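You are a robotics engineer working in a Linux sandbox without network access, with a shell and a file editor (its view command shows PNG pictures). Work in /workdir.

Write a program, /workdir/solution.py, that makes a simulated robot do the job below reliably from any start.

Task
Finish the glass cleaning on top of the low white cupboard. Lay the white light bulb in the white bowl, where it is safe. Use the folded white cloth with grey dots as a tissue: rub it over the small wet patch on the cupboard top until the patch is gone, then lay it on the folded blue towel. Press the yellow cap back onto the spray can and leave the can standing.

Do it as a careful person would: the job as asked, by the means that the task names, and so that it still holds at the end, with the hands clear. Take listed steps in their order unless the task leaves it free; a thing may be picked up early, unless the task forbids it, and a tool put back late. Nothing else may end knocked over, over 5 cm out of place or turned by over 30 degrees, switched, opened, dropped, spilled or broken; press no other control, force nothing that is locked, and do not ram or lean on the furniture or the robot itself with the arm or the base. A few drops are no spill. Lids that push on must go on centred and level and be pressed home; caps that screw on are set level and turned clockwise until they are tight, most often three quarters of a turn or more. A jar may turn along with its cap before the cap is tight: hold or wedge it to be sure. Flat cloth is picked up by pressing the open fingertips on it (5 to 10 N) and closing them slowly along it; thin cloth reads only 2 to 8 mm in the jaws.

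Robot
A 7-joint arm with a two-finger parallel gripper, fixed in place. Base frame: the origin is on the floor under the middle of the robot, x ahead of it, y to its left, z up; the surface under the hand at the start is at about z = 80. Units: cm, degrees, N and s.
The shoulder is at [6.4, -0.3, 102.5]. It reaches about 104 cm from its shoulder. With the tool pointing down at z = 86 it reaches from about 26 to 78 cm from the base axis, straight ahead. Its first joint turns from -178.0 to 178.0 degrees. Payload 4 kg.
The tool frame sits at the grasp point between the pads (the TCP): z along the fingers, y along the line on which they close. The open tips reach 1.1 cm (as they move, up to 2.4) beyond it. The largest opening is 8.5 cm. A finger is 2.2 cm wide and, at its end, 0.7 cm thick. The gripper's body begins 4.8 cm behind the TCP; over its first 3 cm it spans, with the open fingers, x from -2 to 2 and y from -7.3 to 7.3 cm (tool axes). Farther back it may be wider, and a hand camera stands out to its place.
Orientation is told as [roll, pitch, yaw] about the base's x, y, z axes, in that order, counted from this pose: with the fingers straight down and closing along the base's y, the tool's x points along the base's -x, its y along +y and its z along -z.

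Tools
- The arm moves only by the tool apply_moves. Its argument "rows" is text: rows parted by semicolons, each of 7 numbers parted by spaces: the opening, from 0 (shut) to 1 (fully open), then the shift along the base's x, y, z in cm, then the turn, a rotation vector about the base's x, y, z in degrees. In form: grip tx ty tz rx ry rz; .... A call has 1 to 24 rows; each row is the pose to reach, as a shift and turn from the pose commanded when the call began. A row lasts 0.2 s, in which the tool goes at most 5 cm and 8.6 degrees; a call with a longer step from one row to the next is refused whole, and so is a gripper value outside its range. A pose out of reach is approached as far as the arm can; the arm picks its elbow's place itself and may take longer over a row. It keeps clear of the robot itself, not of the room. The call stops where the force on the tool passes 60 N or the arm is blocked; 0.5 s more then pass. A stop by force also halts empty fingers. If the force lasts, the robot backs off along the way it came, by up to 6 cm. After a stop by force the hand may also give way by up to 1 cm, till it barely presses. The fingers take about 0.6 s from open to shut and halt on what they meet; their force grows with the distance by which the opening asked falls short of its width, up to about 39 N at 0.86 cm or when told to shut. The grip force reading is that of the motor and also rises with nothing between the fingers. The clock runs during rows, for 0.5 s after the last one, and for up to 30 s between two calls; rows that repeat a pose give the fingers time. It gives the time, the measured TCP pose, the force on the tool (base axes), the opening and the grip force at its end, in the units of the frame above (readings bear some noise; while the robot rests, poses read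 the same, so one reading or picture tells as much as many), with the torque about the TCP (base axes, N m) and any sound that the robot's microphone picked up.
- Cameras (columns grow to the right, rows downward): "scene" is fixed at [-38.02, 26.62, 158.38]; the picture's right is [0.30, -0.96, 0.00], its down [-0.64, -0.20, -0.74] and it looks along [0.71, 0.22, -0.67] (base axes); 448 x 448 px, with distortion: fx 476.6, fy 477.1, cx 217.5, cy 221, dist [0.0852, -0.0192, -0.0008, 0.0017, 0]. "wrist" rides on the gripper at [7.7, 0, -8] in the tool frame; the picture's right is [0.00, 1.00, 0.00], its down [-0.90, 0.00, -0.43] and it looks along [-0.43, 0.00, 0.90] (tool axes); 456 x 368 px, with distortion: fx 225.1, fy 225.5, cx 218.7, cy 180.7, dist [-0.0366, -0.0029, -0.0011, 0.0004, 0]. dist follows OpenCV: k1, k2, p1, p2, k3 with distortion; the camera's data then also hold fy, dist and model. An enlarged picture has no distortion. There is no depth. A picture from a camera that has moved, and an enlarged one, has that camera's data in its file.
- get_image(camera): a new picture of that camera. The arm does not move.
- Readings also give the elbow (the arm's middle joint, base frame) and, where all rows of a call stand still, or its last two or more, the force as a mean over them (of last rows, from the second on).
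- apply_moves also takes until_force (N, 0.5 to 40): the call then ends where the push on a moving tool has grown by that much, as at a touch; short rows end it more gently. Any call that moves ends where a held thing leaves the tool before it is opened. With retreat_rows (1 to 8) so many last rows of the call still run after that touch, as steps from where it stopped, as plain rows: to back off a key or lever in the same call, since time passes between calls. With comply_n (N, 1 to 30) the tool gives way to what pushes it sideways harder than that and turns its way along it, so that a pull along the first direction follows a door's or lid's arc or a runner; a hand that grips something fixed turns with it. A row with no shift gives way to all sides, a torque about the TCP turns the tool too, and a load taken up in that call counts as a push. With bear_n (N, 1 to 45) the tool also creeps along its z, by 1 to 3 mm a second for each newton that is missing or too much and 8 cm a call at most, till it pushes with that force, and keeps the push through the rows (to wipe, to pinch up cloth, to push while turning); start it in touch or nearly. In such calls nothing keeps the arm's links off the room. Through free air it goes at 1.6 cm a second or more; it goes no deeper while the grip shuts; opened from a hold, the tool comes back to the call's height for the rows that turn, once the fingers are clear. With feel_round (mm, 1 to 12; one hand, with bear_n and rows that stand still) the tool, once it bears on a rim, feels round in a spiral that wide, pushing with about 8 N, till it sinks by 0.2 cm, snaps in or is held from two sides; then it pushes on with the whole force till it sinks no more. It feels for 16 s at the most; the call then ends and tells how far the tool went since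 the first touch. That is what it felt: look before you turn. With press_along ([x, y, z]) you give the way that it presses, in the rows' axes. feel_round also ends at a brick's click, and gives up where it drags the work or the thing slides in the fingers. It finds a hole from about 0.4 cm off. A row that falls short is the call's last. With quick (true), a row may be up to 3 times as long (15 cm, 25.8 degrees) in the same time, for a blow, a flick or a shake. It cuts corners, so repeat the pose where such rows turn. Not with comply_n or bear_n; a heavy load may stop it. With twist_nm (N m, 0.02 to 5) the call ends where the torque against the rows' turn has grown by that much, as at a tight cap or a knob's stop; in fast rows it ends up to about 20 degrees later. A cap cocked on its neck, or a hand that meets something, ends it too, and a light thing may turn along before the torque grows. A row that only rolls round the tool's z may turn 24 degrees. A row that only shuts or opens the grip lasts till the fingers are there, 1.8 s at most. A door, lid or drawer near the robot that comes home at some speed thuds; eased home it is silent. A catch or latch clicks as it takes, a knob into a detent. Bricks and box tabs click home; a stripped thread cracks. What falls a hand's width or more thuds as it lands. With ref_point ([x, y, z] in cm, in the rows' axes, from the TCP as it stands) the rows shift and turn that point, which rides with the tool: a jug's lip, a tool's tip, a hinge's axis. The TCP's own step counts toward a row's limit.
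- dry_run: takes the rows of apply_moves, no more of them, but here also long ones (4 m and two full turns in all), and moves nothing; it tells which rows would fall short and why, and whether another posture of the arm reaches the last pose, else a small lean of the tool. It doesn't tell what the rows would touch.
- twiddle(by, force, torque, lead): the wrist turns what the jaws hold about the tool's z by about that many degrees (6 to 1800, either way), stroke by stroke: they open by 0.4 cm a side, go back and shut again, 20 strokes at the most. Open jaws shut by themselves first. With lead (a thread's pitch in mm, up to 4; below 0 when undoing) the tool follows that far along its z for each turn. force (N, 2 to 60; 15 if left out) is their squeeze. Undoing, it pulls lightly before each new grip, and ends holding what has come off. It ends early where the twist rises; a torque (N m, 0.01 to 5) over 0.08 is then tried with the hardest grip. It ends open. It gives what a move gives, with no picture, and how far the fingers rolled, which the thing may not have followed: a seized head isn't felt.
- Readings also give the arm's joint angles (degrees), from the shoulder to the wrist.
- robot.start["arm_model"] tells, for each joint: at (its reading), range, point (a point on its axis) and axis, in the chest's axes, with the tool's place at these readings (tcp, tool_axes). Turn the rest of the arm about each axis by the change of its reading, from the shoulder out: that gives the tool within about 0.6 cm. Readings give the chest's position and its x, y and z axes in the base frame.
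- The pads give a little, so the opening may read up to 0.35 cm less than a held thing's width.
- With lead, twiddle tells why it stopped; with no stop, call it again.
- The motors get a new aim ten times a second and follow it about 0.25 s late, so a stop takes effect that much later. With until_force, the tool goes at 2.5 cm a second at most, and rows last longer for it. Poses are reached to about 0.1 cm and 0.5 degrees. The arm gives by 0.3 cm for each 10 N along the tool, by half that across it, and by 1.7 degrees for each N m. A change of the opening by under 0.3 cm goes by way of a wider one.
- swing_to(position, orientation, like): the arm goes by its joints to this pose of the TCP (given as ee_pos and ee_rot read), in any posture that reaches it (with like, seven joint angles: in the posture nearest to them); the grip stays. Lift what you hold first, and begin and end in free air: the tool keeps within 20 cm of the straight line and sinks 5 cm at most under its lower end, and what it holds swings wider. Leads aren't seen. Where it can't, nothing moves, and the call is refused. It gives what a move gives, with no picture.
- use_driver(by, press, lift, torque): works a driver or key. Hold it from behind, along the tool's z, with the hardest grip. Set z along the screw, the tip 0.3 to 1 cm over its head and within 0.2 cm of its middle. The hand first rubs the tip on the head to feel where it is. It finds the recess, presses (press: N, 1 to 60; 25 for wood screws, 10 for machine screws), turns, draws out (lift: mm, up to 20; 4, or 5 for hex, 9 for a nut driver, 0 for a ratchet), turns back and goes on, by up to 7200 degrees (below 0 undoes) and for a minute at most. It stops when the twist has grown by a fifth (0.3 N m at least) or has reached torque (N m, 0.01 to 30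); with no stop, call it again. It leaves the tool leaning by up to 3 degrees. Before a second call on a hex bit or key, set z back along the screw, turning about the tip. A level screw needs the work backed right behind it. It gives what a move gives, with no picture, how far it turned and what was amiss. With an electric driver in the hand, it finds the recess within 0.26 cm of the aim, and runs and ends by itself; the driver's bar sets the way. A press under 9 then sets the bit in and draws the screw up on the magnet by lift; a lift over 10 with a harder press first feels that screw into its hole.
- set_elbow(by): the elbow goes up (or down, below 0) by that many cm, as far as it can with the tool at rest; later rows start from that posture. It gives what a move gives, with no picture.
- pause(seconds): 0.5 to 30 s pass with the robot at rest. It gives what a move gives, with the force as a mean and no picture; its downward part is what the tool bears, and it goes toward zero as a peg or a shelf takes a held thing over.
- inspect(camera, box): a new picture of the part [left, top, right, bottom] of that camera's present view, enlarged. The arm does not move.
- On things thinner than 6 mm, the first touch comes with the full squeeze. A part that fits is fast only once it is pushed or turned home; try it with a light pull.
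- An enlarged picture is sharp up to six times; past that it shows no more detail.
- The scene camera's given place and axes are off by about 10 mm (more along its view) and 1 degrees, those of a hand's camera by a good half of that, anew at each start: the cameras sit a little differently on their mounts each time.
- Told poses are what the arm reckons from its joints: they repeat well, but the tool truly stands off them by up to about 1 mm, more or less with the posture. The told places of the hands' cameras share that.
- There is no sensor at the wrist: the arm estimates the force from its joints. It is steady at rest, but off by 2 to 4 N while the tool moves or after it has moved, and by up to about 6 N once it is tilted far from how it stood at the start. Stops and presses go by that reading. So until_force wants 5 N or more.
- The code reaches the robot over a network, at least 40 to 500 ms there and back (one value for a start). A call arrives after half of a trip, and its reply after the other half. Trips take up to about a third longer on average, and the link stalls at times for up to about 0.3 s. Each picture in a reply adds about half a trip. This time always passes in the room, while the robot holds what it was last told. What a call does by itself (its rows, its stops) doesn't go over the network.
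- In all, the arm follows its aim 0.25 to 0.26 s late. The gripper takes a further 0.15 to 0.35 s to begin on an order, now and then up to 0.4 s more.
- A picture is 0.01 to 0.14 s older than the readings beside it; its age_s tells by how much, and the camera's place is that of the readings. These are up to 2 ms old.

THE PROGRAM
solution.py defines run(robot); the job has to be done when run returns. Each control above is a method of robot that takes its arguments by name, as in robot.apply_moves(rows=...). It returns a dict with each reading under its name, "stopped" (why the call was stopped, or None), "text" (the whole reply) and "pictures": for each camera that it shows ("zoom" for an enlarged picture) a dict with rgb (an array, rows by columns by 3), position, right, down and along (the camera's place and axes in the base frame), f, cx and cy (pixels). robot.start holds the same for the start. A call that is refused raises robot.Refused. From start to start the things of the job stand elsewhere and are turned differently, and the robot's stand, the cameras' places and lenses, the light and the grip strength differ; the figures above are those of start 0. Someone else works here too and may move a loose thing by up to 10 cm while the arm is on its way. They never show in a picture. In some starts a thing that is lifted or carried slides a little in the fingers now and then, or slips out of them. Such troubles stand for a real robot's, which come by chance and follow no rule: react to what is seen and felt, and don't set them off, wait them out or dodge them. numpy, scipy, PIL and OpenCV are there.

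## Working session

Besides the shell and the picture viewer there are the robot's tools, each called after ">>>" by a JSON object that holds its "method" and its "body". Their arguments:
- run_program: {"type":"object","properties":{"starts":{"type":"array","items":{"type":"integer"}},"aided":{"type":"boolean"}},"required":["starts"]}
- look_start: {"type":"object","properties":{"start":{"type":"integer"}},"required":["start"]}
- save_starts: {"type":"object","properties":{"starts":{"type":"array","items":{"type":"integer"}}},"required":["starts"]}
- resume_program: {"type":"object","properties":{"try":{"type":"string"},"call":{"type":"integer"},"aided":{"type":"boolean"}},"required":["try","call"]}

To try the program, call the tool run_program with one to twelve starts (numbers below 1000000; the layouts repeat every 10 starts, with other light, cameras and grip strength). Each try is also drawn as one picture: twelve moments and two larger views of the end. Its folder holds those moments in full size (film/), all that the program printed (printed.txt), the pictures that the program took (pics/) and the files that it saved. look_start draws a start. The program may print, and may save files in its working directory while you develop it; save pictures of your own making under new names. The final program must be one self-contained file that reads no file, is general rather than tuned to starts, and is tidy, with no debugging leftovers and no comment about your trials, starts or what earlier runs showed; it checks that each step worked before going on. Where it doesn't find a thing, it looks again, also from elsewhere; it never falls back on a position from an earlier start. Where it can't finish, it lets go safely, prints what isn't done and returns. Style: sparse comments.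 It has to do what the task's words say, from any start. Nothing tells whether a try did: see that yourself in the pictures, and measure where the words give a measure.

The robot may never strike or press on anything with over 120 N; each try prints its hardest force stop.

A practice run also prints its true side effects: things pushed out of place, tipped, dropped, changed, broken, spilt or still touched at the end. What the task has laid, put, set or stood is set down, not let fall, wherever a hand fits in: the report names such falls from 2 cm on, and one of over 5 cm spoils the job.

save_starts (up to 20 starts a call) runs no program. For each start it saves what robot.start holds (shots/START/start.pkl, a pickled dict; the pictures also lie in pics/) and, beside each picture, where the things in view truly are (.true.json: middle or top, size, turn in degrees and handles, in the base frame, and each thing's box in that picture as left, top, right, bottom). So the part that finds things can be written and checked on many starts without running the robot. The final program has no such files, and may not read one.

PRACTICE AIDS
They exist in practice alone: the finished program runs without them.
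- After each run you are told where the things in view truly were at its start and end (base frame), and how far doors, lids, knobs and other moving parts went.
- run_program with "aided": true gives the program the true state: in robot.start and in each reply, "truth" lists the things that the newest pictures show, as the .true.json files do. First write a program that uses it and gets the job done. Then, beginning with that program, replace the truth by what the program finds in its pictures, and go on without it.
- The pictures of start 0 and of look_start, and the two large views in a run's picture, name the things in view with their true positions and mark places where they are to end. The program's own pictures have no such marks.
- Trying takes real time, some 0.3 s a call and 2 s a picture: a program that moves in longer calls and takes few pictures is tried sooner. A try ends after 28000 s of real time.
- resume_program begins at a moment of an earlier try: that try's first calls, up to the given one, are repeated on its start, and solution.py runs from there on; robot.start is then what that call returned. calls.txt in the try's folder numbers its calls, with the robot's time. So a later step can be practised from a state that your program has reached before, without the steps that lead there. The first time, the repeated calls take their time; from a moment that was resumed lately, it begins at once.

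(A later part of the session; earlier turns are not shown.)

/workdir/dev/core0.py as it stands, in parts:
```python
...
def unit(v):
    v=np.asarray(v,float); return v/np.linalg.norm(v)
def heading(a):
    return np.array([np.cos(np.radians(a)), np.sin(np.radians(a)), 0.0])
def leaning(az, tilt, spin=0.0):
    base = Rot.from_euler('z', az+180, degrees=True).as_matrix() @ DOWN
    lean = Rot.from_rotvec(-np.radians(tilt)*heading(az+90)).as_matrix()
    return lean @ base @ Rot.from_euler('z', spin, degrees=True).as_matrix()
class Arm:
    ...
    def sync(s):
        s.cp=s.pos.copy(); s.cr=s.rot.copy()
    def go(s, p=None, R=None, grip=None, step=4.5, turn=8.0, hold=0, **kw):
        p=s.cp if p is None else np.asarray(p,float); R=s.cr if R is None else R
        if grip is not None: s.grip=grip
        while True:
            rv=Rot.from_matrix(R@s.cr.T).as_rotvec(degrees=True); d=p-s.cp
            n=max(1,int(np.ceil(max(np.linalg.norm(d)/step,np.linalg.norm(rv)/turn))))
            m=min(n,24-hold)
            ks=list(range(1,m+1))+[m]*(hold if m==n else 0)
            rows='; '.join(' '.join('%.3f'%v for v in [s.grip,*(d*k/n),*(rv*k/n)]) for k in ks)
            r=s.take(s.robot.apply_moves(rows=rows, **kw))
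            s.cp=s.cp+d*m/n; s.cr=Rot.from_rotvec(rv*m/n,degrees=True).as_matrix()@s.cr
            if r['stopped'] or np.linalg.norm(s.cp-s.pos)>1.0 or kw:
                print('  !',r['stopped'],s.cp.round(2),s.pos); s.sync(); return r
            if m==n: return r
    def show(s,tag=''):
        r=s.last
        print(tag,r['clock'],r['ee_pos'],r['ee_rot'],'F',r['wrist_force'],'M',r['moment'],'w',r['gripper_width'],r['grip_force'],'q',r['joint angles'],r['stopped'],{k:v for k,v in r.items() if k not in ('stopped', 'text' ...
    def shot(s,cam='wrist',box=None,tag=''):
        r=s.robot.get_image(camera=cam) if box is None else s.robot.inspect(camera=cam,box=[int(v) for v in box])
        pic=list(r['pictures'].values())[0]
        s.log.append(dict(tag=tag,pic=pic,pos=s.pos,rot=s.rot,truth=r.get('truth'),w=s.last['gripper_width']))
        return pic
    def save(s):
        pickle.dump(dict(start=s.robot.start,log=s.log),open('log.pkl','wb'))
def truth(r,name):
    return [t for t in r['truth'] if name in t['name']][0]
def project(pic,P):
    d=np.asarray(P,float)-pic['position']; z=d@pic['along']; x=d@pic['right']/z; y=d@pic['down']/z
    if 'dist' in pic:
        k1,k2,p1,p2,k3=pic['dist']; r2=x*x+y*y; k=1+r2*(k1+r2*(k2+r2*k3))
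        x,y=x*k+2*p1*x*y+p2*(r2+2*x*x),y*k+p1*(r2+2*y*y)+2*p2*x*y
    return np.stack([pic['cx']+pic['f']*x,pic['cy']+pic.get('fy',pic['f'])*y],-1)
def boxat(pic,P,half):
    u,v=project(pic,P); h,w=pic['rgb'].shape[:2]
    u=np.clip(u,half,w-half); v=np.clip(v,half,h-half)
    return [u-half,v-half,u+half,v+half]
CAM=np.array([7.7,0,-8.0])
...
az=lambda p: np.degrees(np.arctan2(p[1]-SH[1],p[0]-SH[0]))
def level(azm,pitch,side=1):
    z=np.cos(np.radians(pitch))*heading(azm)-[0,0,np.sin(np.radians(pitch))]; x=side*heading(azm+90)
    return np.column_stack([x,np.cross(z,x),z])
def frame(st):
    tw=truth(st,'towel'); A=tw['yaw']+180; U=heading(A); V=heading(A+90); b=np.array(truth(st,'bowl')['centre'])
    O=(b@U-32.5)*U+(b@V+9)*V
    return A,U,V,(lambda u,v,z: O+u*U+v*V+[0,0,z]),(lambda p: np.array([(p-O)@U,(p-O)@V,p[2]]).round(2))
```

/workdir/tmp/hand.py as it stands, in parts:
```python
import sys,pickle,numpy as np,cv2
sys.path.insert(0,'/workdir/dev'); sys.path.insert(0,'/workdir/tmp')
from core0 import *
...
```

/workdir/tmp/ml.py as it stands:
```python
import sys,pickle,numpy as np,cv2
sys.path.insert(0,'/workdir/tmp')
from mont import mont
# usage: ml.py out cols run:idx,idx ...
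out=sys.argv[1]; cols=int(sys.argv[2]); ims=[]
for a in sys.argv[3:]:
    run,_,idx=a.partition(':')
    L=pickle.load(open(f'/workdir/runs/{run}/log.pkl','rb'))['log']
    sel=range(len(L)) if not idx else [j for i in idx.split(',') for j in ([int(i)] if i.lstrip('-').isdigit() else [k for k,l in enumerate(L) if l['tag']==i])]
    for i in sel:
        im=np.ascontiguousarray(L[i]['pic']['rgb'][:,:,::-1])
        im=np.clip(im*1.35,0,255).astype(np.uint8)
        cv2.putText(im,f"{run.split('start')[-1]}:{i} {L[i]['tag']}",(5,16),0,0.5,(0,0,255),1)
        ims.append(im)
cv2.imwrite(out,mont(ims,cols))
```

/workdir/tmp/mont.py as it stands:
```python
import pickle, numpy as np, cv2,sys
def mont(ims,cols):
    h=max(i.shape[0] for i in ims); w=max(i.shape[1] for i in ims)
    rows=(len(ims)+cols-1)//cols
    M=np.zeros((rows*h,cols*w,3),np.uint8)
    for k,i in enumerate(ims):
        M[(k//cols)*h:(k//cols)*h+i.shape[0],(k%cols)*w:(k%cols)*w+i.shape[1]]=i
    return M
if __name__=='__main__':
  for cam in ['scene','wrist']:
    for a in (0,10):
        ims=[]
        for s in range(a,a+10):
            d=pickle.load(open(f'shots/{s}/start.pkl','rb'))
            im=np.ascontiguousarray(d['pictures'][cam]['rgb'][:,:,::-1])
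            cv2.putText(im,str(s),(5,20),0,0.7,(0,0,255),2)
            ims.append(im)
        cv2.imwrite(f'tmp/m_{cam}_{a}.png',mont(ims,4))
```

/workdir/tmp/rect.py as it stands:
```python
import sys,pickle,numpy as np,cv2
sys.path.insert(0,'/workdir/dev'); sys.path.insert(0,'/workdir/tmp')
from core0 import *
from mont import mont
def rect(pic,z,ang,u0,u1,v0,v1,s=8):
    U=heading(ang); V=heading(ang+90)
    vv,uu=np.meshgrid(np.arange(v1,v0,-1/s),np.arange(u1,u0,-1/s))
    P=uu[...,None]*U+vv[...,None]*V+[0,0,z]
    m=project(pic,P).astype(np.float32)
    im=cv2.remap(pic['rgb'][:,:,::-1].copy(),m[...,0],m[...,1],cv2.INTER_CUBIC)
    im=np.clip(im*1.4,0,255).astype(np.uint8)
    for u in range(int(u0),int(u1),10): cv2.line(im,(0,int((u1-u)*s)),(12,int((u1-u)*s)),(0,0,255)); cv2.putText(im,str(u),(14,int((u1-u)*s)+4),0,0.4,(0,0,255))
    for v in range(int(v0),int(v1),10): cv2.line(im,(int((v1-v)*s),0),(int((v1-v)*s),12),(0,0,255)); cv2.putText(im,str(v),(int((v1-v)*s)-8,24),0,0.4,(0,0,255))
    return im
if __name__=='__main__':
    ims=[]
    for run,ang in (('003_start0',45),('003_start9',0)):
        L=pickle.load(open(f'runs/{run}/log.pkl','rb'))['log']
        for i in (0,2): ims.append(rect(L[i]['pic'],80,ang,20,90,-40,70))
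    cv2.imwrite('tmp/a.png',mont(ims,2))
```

View /workdir/tmp/a.png

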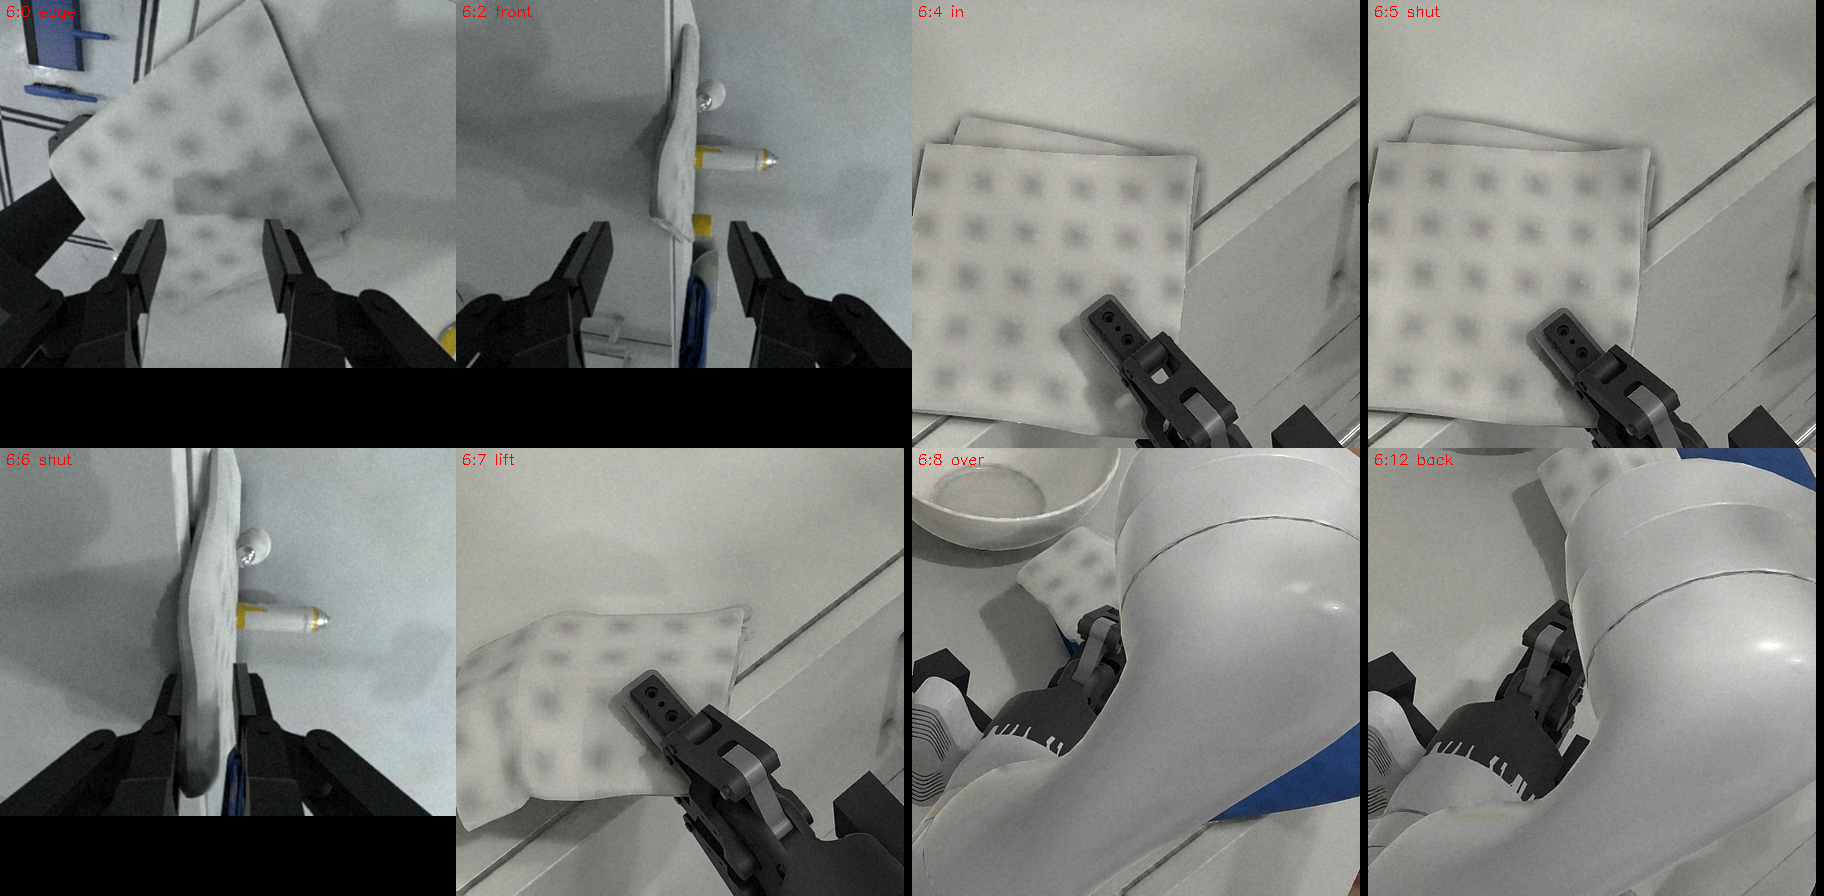

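```bash
cd /workdir; sed -n 36,46p runs/009_start6/calls.txt; cat > dev/e5.py <<'E'
def run(robot):
    a=Arm(robot); a.grip=0
    sc=a.shot('scene')
    a.go(a.cp+[0,0,22],step=1.5); a.show('lift'); print(truth(a.last,'cloth'))
    look=lambda tag: a.shot('scene',boxat(sc,a.pos-[0,0,3],55),tag=tag)
    look('up'); a.shot(tag='up')
    for k in (-35,-70):
        a.go(a.cp+[8,-3,0],level(45+k,8)); look('turn'); print(truth(a.last,'cloth'))
    a.go(a.cp,level(-25,45)); look('pitch'); a.shot(tag='pitch');print(truth(a.last,'cloth'))
    a.go(a.cp,level(-25,88)); look('pitch'); a.shot(tag='pitch');print(truth(a.last,'cloth'))
    a.save()
E
cat dev/core0.py dev/e5.py > solution.py
```

```text
36 65.8 s apply_moves
37 65.9 s get_image
38 66.1 s inspect
39 67.8 s apply_moves
40 68.0 s inspect
41 69.9 s apply_moves
42 70.0 s inspect
43 70.3 s get_image
44 72.4 s apply_moves
45 72.5 s inspect
46 76.6 s apply_moves
```

>>> {"method": "resume_program", "body": {"try": "009_start6", "call": 41, "aided": true}}

```text
start 6: the program ran to its end; ended at 83 s after 14 calls; force stops 0; side effects: folded cloth tipped; folded cloth is still touched; picture: runs/010_start6/film.png
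truly, at the start (base frame, cm): light bulb middle [16.5, 78.2, 82.9], turned 62.0 degrees; serving bowl middle [56.1, 43.4, 84.0], turned -135.0 degrees; folded cleaning cloth middle [22.1, 52.3, 81.0], turned 96.0 degrees; folded hand towel middle [36.8, 32.5, 82.7], turned -135.0 degrees; furniture polish can middle [30.2, 72.3, 89.7], turned 78.0 degrees; lid middle [41.0, 58.0, 82.6], turned -135.0 degrees
truly, at the end (base frame, cm): light bulb middle [16.5, 78.5, 82.9], turned 56.0 degrees; serving bowl middle [56.1, 43.4, 84.0], turned -135.0 degrees; folded cleaning cloth middle [11.8, 46.9, 95.9], turned 33.0 degrees; folded hand towel middle [36.8, 32.5, 82.7], turned -135.0 degrees; furniture polish can middle [30.2, 72.3, 89.7], turned 78.0 degrees; lid middle [41.0, 58.0, 82.6], turned -135.0 degrees; left low cupboard door middle [1.6, 52.3, 64.0], turned to 0.0 degrees (shut 0.0, open 108.0)
truly, parts that move: left low cupboard door turns from 0 (shut) to 108 (open) degrees: 0 at the start, 0 to 0 on the way, 0 at the end; right low cupboard door turns from 0 (shut) to 108 (open) degrees: 0 at the start, 0 to 0 on the way, 0 at the end
lift 74.1 [-3.69, 53.1, 103.36] [81.9, 0.1, -45.0] F [0.2, -2.8, -1.1] M [0.17, -0.34, -0.13] w 2.01 36.5 q [131.3, 41.2, -5.1, 106.5, 87.4, 86.1, -57.6] None {}
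{'name': 'folded cleaning cloth', 'centre': [-0.3, 56.7, 97.9], 'size': [16.1, 16.8, 2.0], 'yaw': 92.0, 'tilt': 34, 'foot_top_z': [90.8, 105.0]}
{'name': 'folded cleaning cloth', 'centre': [9.6, 51.9, 97.8], 'size': [16.1, 16.8, 2.0], 'yaw': 56.0, 'tilt': 34, 'foot_top_z': [90.7, 104.9]}
{'name': 'folded cleaning cloth', 'centre': [16.9, 45.6, 97.8], 'size': [16.1, 16.8, 2.0], 'yaw': 22.0, 'tilt': 35, 'foot_top_z': [90.6, 105.0]}
{'name': 'folded cleaning cloth', 'centre': [13.8, 46.9, 96.1], 'size': [16.1, 16.8, 2.0], 'yaw': 34.0, 'tilt': 69, 'foot_top_z': [85.1, 107.0]}
{'name': 'folded cleaning cloth', 'centre': [11.7, 46.9, 95.9], 'size': [16.1, 16.8, 2.0], 'yaw': 34.0, 'tilt': 92, 'foot_top_z': [84.2, 107.6]}
```

```bash
cd /workdir; python3 tmp/ml.py tmp/a.png 4 010_start6:1,2,3,4,5,6,7,8
```

```text
(no output)
```

View /workdir/tmp/a.png

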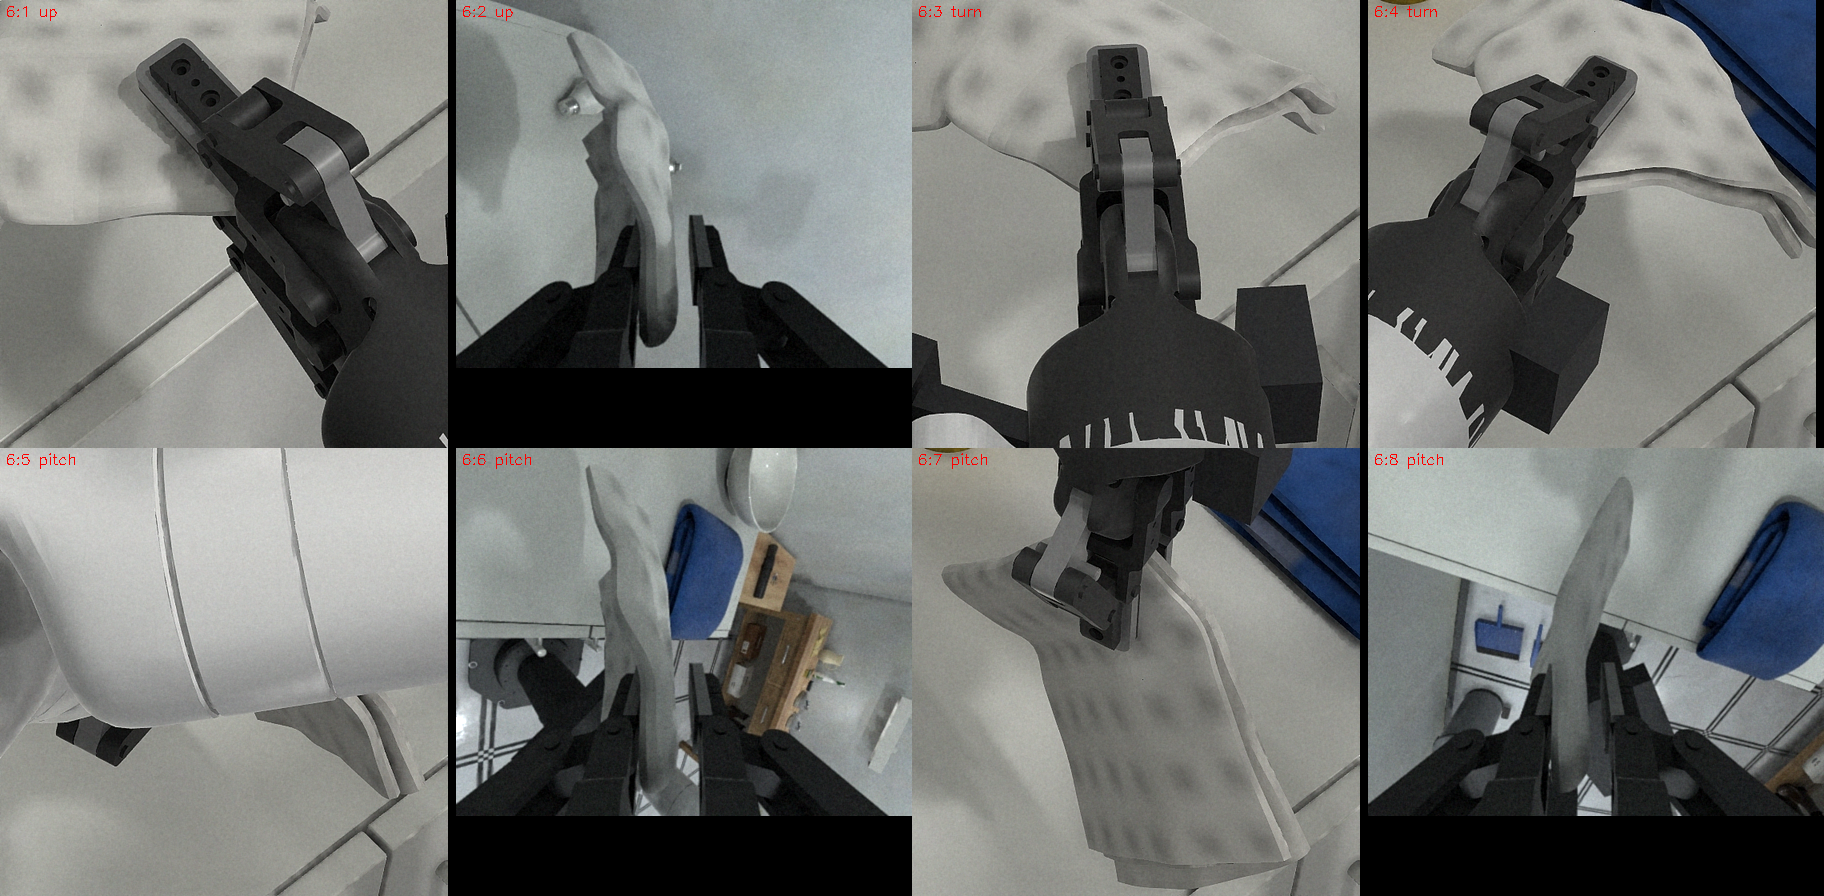

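```bash
cd /workdir; cat > dev/e6.py <<'E'
def run(robot):
    a=Arm(robot); st=robot.start; sc=st['pictures']['scene']
    A,U,V,W,L=frame(st)
    look=lambda tag: a.shot('scene',boxat(sc,a.pos,45),tag=tag)
    cap=W(32,12,82.6); can=np.array(truth(st,'can')['centre'])
    R=leaning(az(cap),30)
    a.go([*(cap-10*heading(az(cap)))[:2],108],leaning(az(cap)+90,0))
    a.go(cap+[0,0,0.3]-R[:,2]*12,R); a.shot(tag='pre')
    a.go(cap+[0,0,0.3],step=2); a.go(grip=0.55,hold=2); a.show('shut'); a.shot(tag='shut'); look('shut')
    a.go(a.cp+[0,0,21.5]-4*heading(az(cap)),step=2); a.show('lift'); a.shot(tag='lift');look('lift'); print(truth(a.last,'lid'))
    R=leaning(az(can),30)
    a.go([*can[:2],103.5],R,step=2,hold=2); a.show('over'); pic=a.shot(tag='over'); look('over'); print(truth(a.last,'lid'),can)
    a.go([*can[:2],94],step=0.4,until_force=6); a.show('touch'); look('touch'); print(truth(a.last,'lid'))
    for k in range(8):
        a.go(a.cp-[0,0,0.2],hold=1); a.show('press'); print(truth(a.last,'lid')['centre'],truth(a.last,'lid')['tilt'], [l for l in a.last['text'].split('\n') if 'sound' in l or 'hear' in l])
        if a.last['wrist_force'][2]>35: break
    look('pressed')
    a.go(a.pos+[0,0,0.1],grip=1,hold=2); a.show('open'); 
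    a.go(a.cp-R[:,2]*8); look('end'); a.shot(tag='end'); print(truth(a.last,'lid'),truth(a.last,'can'))
    a.save()
E
cat dev/core0.py dev/e6.py > solution.py
```

```text
(no output)
```

>>> {"method": "run_program", "body": {"starts": [6], "aided": true}}

```text
start 6: the program ran to its end; ended at 33 s after 28 calls; force stops 0; side effects: none; picture: runs/011_start6/film.png
truly, at the start (base frame, cm): light bulb middle [16.5, 78.2, 82.9], turned 62.0 degrees; serving bowl middle [56.1, 43.4, 84.0], turned -135.0 degrees; folded cleaning cloth middle [22.1, 52.3, 81.0], turned 96.0 degrees; folded hand towel middle [36.8, 32.5, 82.7], turned -135.0 degrees; furniture polish can middle [30.2, 72.3, 89.7], turned 78.0 degrees; lid middle [41.0, 58.0, 82.6], turned -135.0 degrees
truly, at the end (base frame, cm): light bulb middle [16.5, 78.2, 82.9], turned 62.0 degrees; serving bowl middle [56.1, 43.4, 84.0], turned -135.0 degrees; folded cleaning cloth middle [22.1, 52.3, 81.0], turned 96.0 degrees; folded hand towel middle [36.8, 32.5, 82.7], turned -135.0 degrees; furniture polish can middle [30.2, 72.4, 89.7], turned 79.0 degrees; lid middle [30.2, 72.4, 99.0], turned -120.0 degrees
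truly, parts that move: right low cupboard door turns from 0 (shut) to 108 (open) degrees: 0 at the start, 0 to 0 on the way, 0 at the end; left low cupboard door turns from 0 (shut) to 108 (open) degrees: 0 at the start, 0 to 0 on the way, 0 at the end
 stopped in row 14: the force on the tool changed by as much as was asked; the commanded pose now lies on the row's line, as far along as the tool got {'stopped in row 14': "the force on the tool changed by as much as was asked; the commanded pose now lies on the row's line, as far along as the tool got"}
{'name': 'lid', 'centre': [30.1, 72.3, 99.1], 'size': [5.7, 5.7, 5.2], 'yaw': -120.0, 'tilt': 1, 'foot_top_z': [96.4, 101.8]}
press 22.3 [30.2, 72.33, 99.17] [-0.3, 30.2, -108.3] F [1.1, -2.3, 3.2] M [0.32, -0.06, -0.11] w 5.59 35.8 q [80.2, 45.8, 21.0, 56.7, -21.5, 50.2, 12.1] None {}
[30.2, 72.3, 99.1] 1 []
press 23.4 [30.2, 72.34, 99.15] [-0.2, 30.3, -108.2] F [0.7, -2.7, 5.0] M [0.33, -0.11, -0.15] w 5.59 35.1 q [80.2, 45.8, 21.0, 56.8, -21.5, 49.9, 12.1] None {}
[30.2, 72.3, 99.1] 1 []
press 24.4 [30.21, 72.34, 99.12] [-0.2, 30.4, -108.2] F [1.0, -3.0, 6.7] M [0.29, -0.06, -0.13] w 5.59 36.2 q [80.2, 45.8, 20.9, 57.0, -21.4, 49.7, 12.1] None {}
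[30.2, 72.3, 99.1] 1 []
press 25.5 [30.22, 72.37, 99.11] [0.1, 30.3, -108.1] F [0.2, -3.5, 8.6] M [0.27, -0.09, -0.18] w 5.59 35.5 q [80.3, 45.9, 21.0, 56.8, -21.3, 49.9, 12.0] None {}
[30.2, 72.4, 99.0] 1 []
press 26.5 [30.22, 72.35, 99.08] [0.0, 30.5, -108.1] F [0.7, -2.7, 10.1] M [0.31, -0.05, -0.11] w 5.59 35.8 q [80.3, 45.7, 20.9, 57.3, -21.3, 49.3, 12.2] None {}
[30.2, 72.3, 99.0] 2 []
  ! None [30.19 72.34 97.98] [30.21 72.33 99.02]
press 27.6 [30.21, 72.33, 99.02] [0.0, 30.3, -108.1] F [0.4, -4.2, 12.2] M [0.01, 0.03, -0.08] w 5.59 35.8 q [80.3, 45.9, 21.0, 56.9, -21.3, 49.8, 12.0] None {'heard': 'snap'}
[30.2, 72.3, 99.0] 0 ['heard: snap']
press 28.6 [30.21, 72.35, 99.02] [0.0, 30.4, -108.1] F [0.5, -5.0, 14.3] M [0.09, 0.03, 0.0] w 5.59 35.7 q [80.3, 45.8, 20.9, 57.1, -21.3, 49.4, 12.1] None {}
[30.2, 72.4, 99.0] 0 []
press 29.7 [30.22, 72.36, 99.02] [0.0, 30.6, -108.1] F [0.1, -5.5, 16.0] M [0.12, 0.03, -0.04] w 5.59 36.0 q [80.3, 45.8, 20.8, 57.3, -21.3, 49.2, 12.2] None {}
[30.2, 72.4, 99.0] 0 []
  ! None [30.22 72.36 99.12] [30.18 72.35 98.03]
open 31.2 [30.18, 72.35, 98.03] [-0.3, 29.9, -108.2] F [0.3, -2.5, 0.3] M [0.55, -0.02, -0.11] w 8.47 0.0 q [80.0, 46.4, 20.5, 57.6, -21.5, 49.0, 12.3] None {'mean force': [-0.13, -2.28, 0.83]}
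{'name': 'lid', 'centre': [30.2, 72.4, 99.0], 'size': [5.7, 5.7, 5.2], 'yaw': -120.0, 'tilt': 0, 'foot_top_z': [96.4, 101.6]} {'name': 'furniture polish can', 'centre': [30.2, 72.4, 89.7], 'size': [5.7, 5.7, 19.5], 'yaw': 79.0, 'tilt': 0, 'foot_top_z': [80.0, 99.5]}
```

```bash
cd /workdir; python3 tmp/ml.py tmp/a.png 4 011_start6:0,1,2,5,6,8,9,10
```

```text
(no output)
```

View /workdir/tmp/a.png

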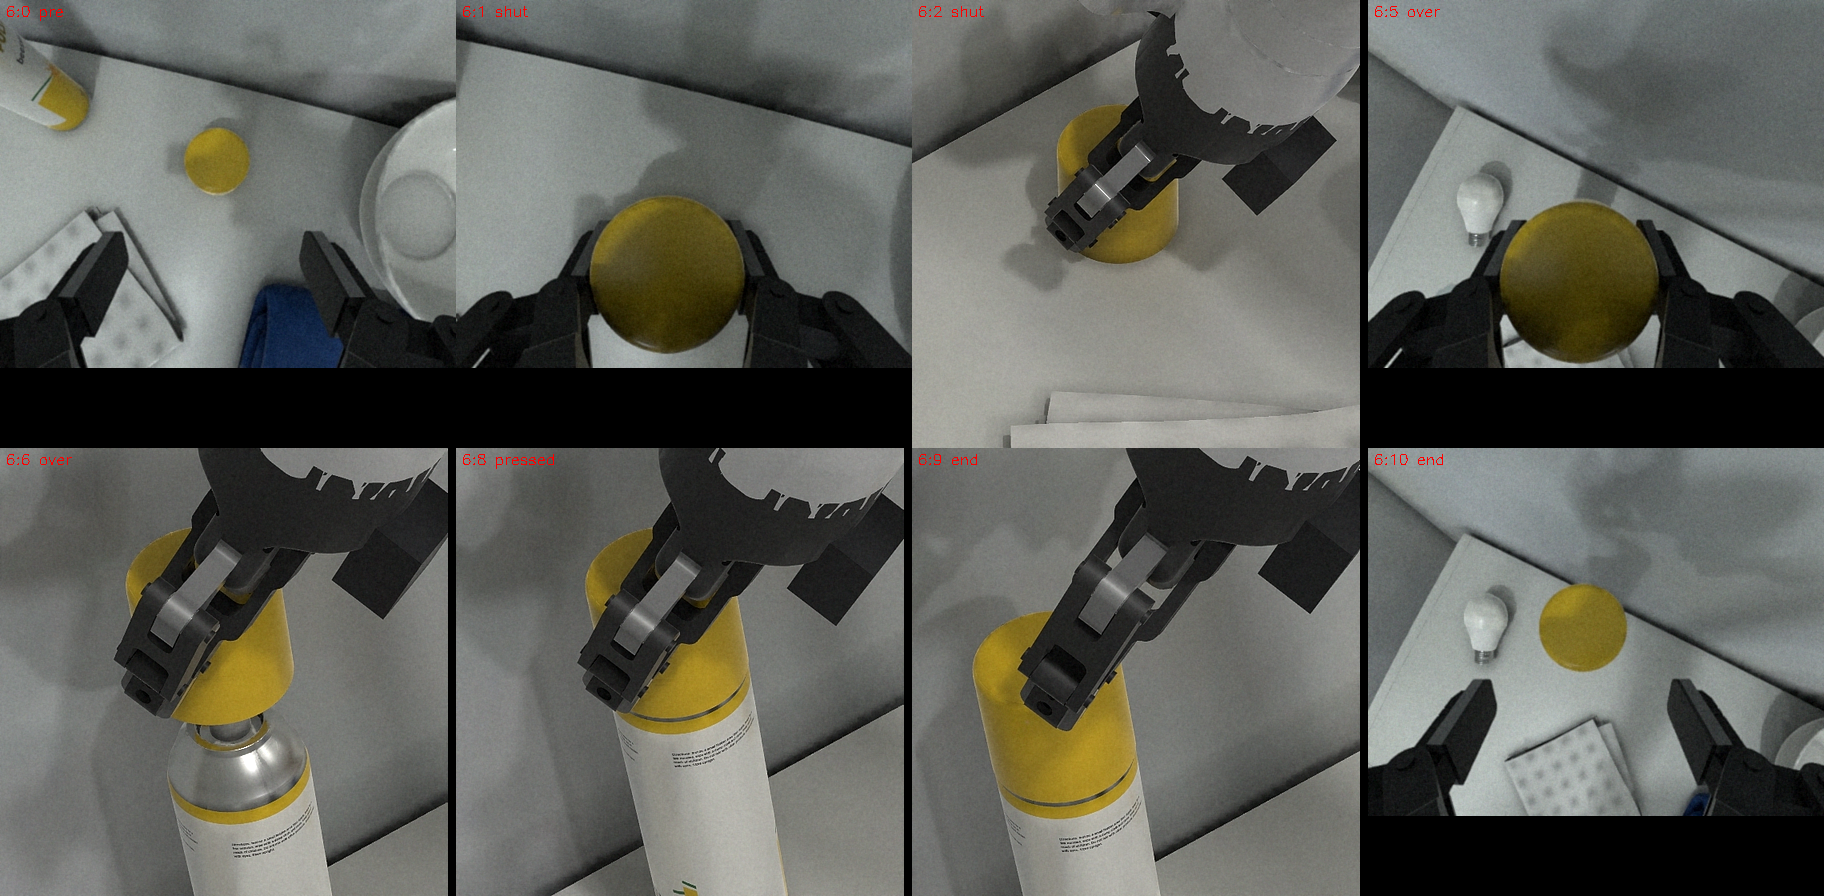

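```bash
cd /workdir; cat > dev/e6.py <<'E'
def run(robot):
    a=Arm(robot); st=robot.start; sc=st['pictures']['scene']
    A,U,V,W,L=frame(st)
    look=lambda tag: a.shot('scene',boxat(sc,a.pos,45),tag=tag)
    cap=W(32,12,82.6); can=np.array(truth(st,'can')['centre'])
    R=leaning(az(cap),30)
    a.go([*(cap-10*heading(az(cap)))[:2],108],leaning(az(cap)+90,0))
    a.go(cap+[0,0,0.3]-R[:,2]*12,R); a.shot(box=[100,170,340,368],tag='fingers');a.shot(box=[80,210,170,300],tag='fingers')
    a.go(cap+[0,0,0.3],step=2); a.go(grip=0.55,hold=2); print(truth(a.last,'lid'),a.pos)
    a.go(a.cp+[0,0,21.5]-4*heading(az(cap)),step=2); print(truth(a.last,'lid'),a.pos)
    R=leaning(az(can),30)
    for off in ([0.9,0],[0,0.9],[0.6,0],[0,0.6],[-0.6,0],[0.4,0],[0,0.4],[-0.4,0],[0.2,0]):
        can=np.array(truth(a.last,'can')['centre'])
        o=off[0]*heading(az(can))+off[1]*heading(az(can)+90)
        a.go([*(can+o)[:2],103.5],R,step=2,hold=2); a.sync()
        a.go([*(can+o)[:2],101.5],R,step=1)
        a.go([*(can+o)[:2],97],step=0.3,until_force=6)
        s=lambda: print(off,a.pos[2],a.last['wrist_force'],'lid',(np.array(truth(a.last,'lid')['centre'])-truth(a.last,'can')['centre']).round(1),truth(a.last,'lid')['tilt'],'can',(truth(a.last,'can')['centre']-can).round(1),truth(a.last,'can')['tilt'],a.last.get('heard'))
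        s()
        a.go(a.cp-[0,0,1.5],step=0.15,until_force=12); s()
        if a.last.get('heard'): break
        a.go(a.cp+[0,0,5],step=0.5); a.sync(); s()
    a.save()
E
sed -i "s/print('  !',r\['stopped'\],s.cp.round(2),s.pos); //" dev/core0.py
cat dev/core0.py dev/e6.py > solution.py
```

```text
(no output)
```

>>> {"method": "run_program", "body": {"starts": [6], "aided": true}}

```text
start 6: the program ran to its end; ended at 33 s after 16 calls; force stops 0; side effects: polish aerosol/cap is still touched; picture: runs/012_start6/film.png
truly, at the start (base frame, cm): light bulb middle [16.5, 78.2, 82.9], turned 62.0 degrees; serving bowl middle [56.1, 43.4, 84.0], turned -135.0 degrees; folded cleaning cloth middle [22.1, 52.3, 81.0], turned 96.0 degrees; folded hand towel middle [36.8, 32.5, 82.7], turned -135.0 degrees; furniture polish can middle [30.2, 72.3, 89.7], turned 78.0 degrees; lid middle [41.0, 58.0, 82.6], turned -135.0 degrees
truly, at the end (base frame, cm): light bulb middle [16.5, 78.2, 82.9], turned 62.0 degrees; serving bowl middle [56.1, 43.4, 84.0], turned -135.0 degrees; folded cleaning cloth middle [22.1, 52.3, 81.0], turned 96.0 degrees; folded hand towel middle [36.8, 32.5, 82.7], turned -135.0 degrees; furniture polish can middle [29.9, 72.6, 89.8], turned 76.0 degrees; lid middle [29.8, 72.9, 99.0], turned -122.0 degrees
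truly, parts that move: right low cupboard door turns from 0 (shut) to 108 (open) degrees: 0 at the start, 0 to 0 on the way, 0 at the end; left low cupboard door turns from 0 (shut) to 108 (open) degrees: 0 at the start, 0 to 0 on the way, 0 at the end
{'name': 'lid', 'centre': [40.9, 58.0, 82.6], 'size': [5.7, 5.7, 5.2], 'yaw': -135.0, 'tilt': 0, 'foot_top_z': [80.0, 85.2]} [40.9  57.88 82.92]
{'name': 'lid', 'centre': [38.9, 54.6, 104.1], 'size': [5.7, 5.7, 5.2], 'yaw': -135.0, 'tilt': 0, 'foot_top_z': [101.5, 106.7]} [ 38.86  54.39 104.43]
[0.9, 0] 100.9 [-0.3, -1.5, 0.6] lid [ 0.3  1.1 10.9] 0 can [0. 0. 0.] 0 None
[0.9, 0] 100.66 [1.2, -0.8, 11.7] lid [ 0.4  1.3 10.6] 4 can [0.  0.  0.1] 0 None
[0.9, 0] 104.39 [0.9, -2.1, 0.5] lid [ 0.2  1.2 14.4] 6 can [0. 0. 0.] 0 None
[0, 0.9] 99.61 [0.0, -1.2, 3.6] lid [-0.2  0.4  9.4] 5 can [-0.5  0.2  0.2] 2 None
[0, 0.9] 99.3 [2.6, -2.3, 12.8] lid [-0.1  0.3  9.2] 3 can [-0.3  0.3  0.1] 2 snap
```

```bash
cd /workdir
cat > dev/e7.py <<'E'
def run(robot):
    a=Arm(robot); st=robot.start; sc=st['pictures']['scene']
    A,U,V,W,L=frame(st)
    can=np.array(truth(st,'can')['centre']); bu=np.array(truth(st,'bulb')['centre']); bo=np.array(truth(st,'bowl')['centre'])
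    a.go(W(0,30,108),leaning(A+120,0))
    a.go(W(0,35,100),level(A,10))
    a.go(W(14,36,89),level(A+15,15),hold=2)
    pic=a.shot(tag='side'); a.shot(box=boxat(pic,bu,50),tag='bulb'); a.shot(box=boxat(pic,can+[0,0,7],45),tag='can'); a.shot(box=boxat(pic,can,90),tag='can')
    a.go(W(14,25,92),level(A-20,15),hold=2)
    pic=a.shot(tag='side'); a.shot(box=boxat(pic,bo,70),tag='bowl')
    a.go(W(10,35,105),leaning(A,35))
    R=leaning(A,30)
    a.go(np.array([*bu[:2],108])-R@CAM-3*U,R,hold=2); pic=a.shot(tag='top'); a.shot(box=boxat(pic,bu,60),tag='bulbtop')
    a.go(W(10,35,112)); cl=np.array(truth(st,'cloth')['centre'])
    a.go(np.array([*cl[:2],115])-R@CAM-6*U,R,hold=2); pic=a.shot(tag='top'); a.shot(box=boxat(pic,cl,90),tag='cloth')
    a.shot(box=[100,170,340,368],tag='fingers')
    a.save()
E
cat dev/core0.py dev/e7.py > solution.py
```

```text
(no output)
```

>>> {"method": "run_program", "body": {"starts": [7], "aided": true}}

```text
start 7: the program ran to its end; ended at 32 s after 19 calls; force stops 0; side effects: none; picture: runs/013_start7/film.png
truly, at the start (base frame, cm): light bulb middle [27.5, 79.6, 82.9], turned -57.0 degrees; serving bowl middle [56.1, 43.4, 84.0], turned -135.0 degrees; folded cleaning cloth middle [24.1, 51.8, 81.0], turned -63.0 degrees; folded hand towel middle [36.8, 32.5, 82.7], turned -135.0 degrees; furniture polish can middle [35.7, 67.3, 89.7], turned -48.0 degrees
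truly, at the end (base frame, cm): light bulb middle [27.5, 79.6, 82.9], turned -57.0 degrees; serving bowl middle [56.1, 43.4, 84.0], turned -135.0 degrees; folded cleaning cloth middle [24.1, 51.8, 81.0], turned -63.0 degrees; folded hand towel middle [36.8, 32.5, 82.7], turned -135.0 degrees; furniture polish can middle [35.7, 67.3, 89.7], turned -48.0 degrees; lid middle [41.0, 58.0, 82.6], turned -135.0 degrees; left low cupboard door middle [1.6, 52.3, 64.0], turned to 0.0 degrees (shut 0.0, open 108.0)
truly, parts that move: left low cupboard door turns from 0 (shut) to 108 (open) degrees: 0 at the start, 0 to 0 on the way, 0 at the end; right low cupboard door turns from 0 (shut) to 108 (open) degrees: 0 at the start, 0 to 0 on the way, 0 at the end
```

```bash
cd /workdir; cat > tmp/prof.py <<'E'
import sys,pickle,numpy as np,cv2
sys.path.insert(0,'/workdir/dev'); sys.path.insert(0,'/workdir/tmp')
from core0 import *
from mont import mont
D=pickle.load(open('runs/013_start7/log.pkl','rb')); L=D['log']; st=D['start']
def plane(pic,O,X,Y,x0,x1,y0,y1,s,step=1):
    aa,zz=np.meshgrid(np.arange(x0,x1,1/s),np.arange(y1,y0,-1/s))
    m=project(pic,O+aa[...,None]*X+zz[...,None]*Y).astype(np.float32)
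    im=cv2.remap(pic['rgb'][:,:,::-1].copy(),m[...,0],m[...,1],cv2.INTER_CUBIC)
    im=np.clip(im*1.4,0,255).astype(np.uint8)
    for a in range(x0,x1,step):
        for z in range(y0,y1,step): cv2.circle(im,(int((a-x0)*s),int((y1-z)*s)),1,(0,0,255),-1)
        cv2.putText(im,str(a),(int((a-x0)*s)-6,im.shape[0]-5),0,0.35,(0,0,255))
    for z in range(y0,y1,step): cv2.putText(im,str(z),(0,int((y1-z)*s)+4),0,0.35,(0,0,255))
    return im
Z=np.array([0,0,1.]); xy=lambda n: np.array([*truth(st,n)['centre'][:2],0])
side=lambda l,n: unit(np.cross(xy(n)-l['pic']['position'],Z))
by=truth(st,'bulb')['yaw']; cy=truth(st,'cloth')['yaw']
ims=[plane(L[1]['pic'],xy('bulb'),heading(by),Z,-7,7,78,90,40),
 plane(L[7]['pic'],xy('bulb')+82.9*Z,heading(by),heading(by+90),-7,7,-6,6,40),
 plane(L[2]['pic'],xy('can'),side(L[2],'can'),Z,-5,5,92,102,48),
 plane(L[5]['pic'],xy('bowl'),side(L[5],'bowl'),Z,-11,11,76,92,25),
 plane(L[9]['pic'],xy('cloth')+82*Z,heading(cy),heading(cy+90),-11,11,-11,11,22,2),
 np.clip(L[10]['pic']['rgb'][:,:,::-1]*1.5,0,255).astype(np.uint8)]
cv2.imwrite('tmp/a.png',mont(ims,3))
E
python3 tmp/prof.py
```

```text
(no output)
```

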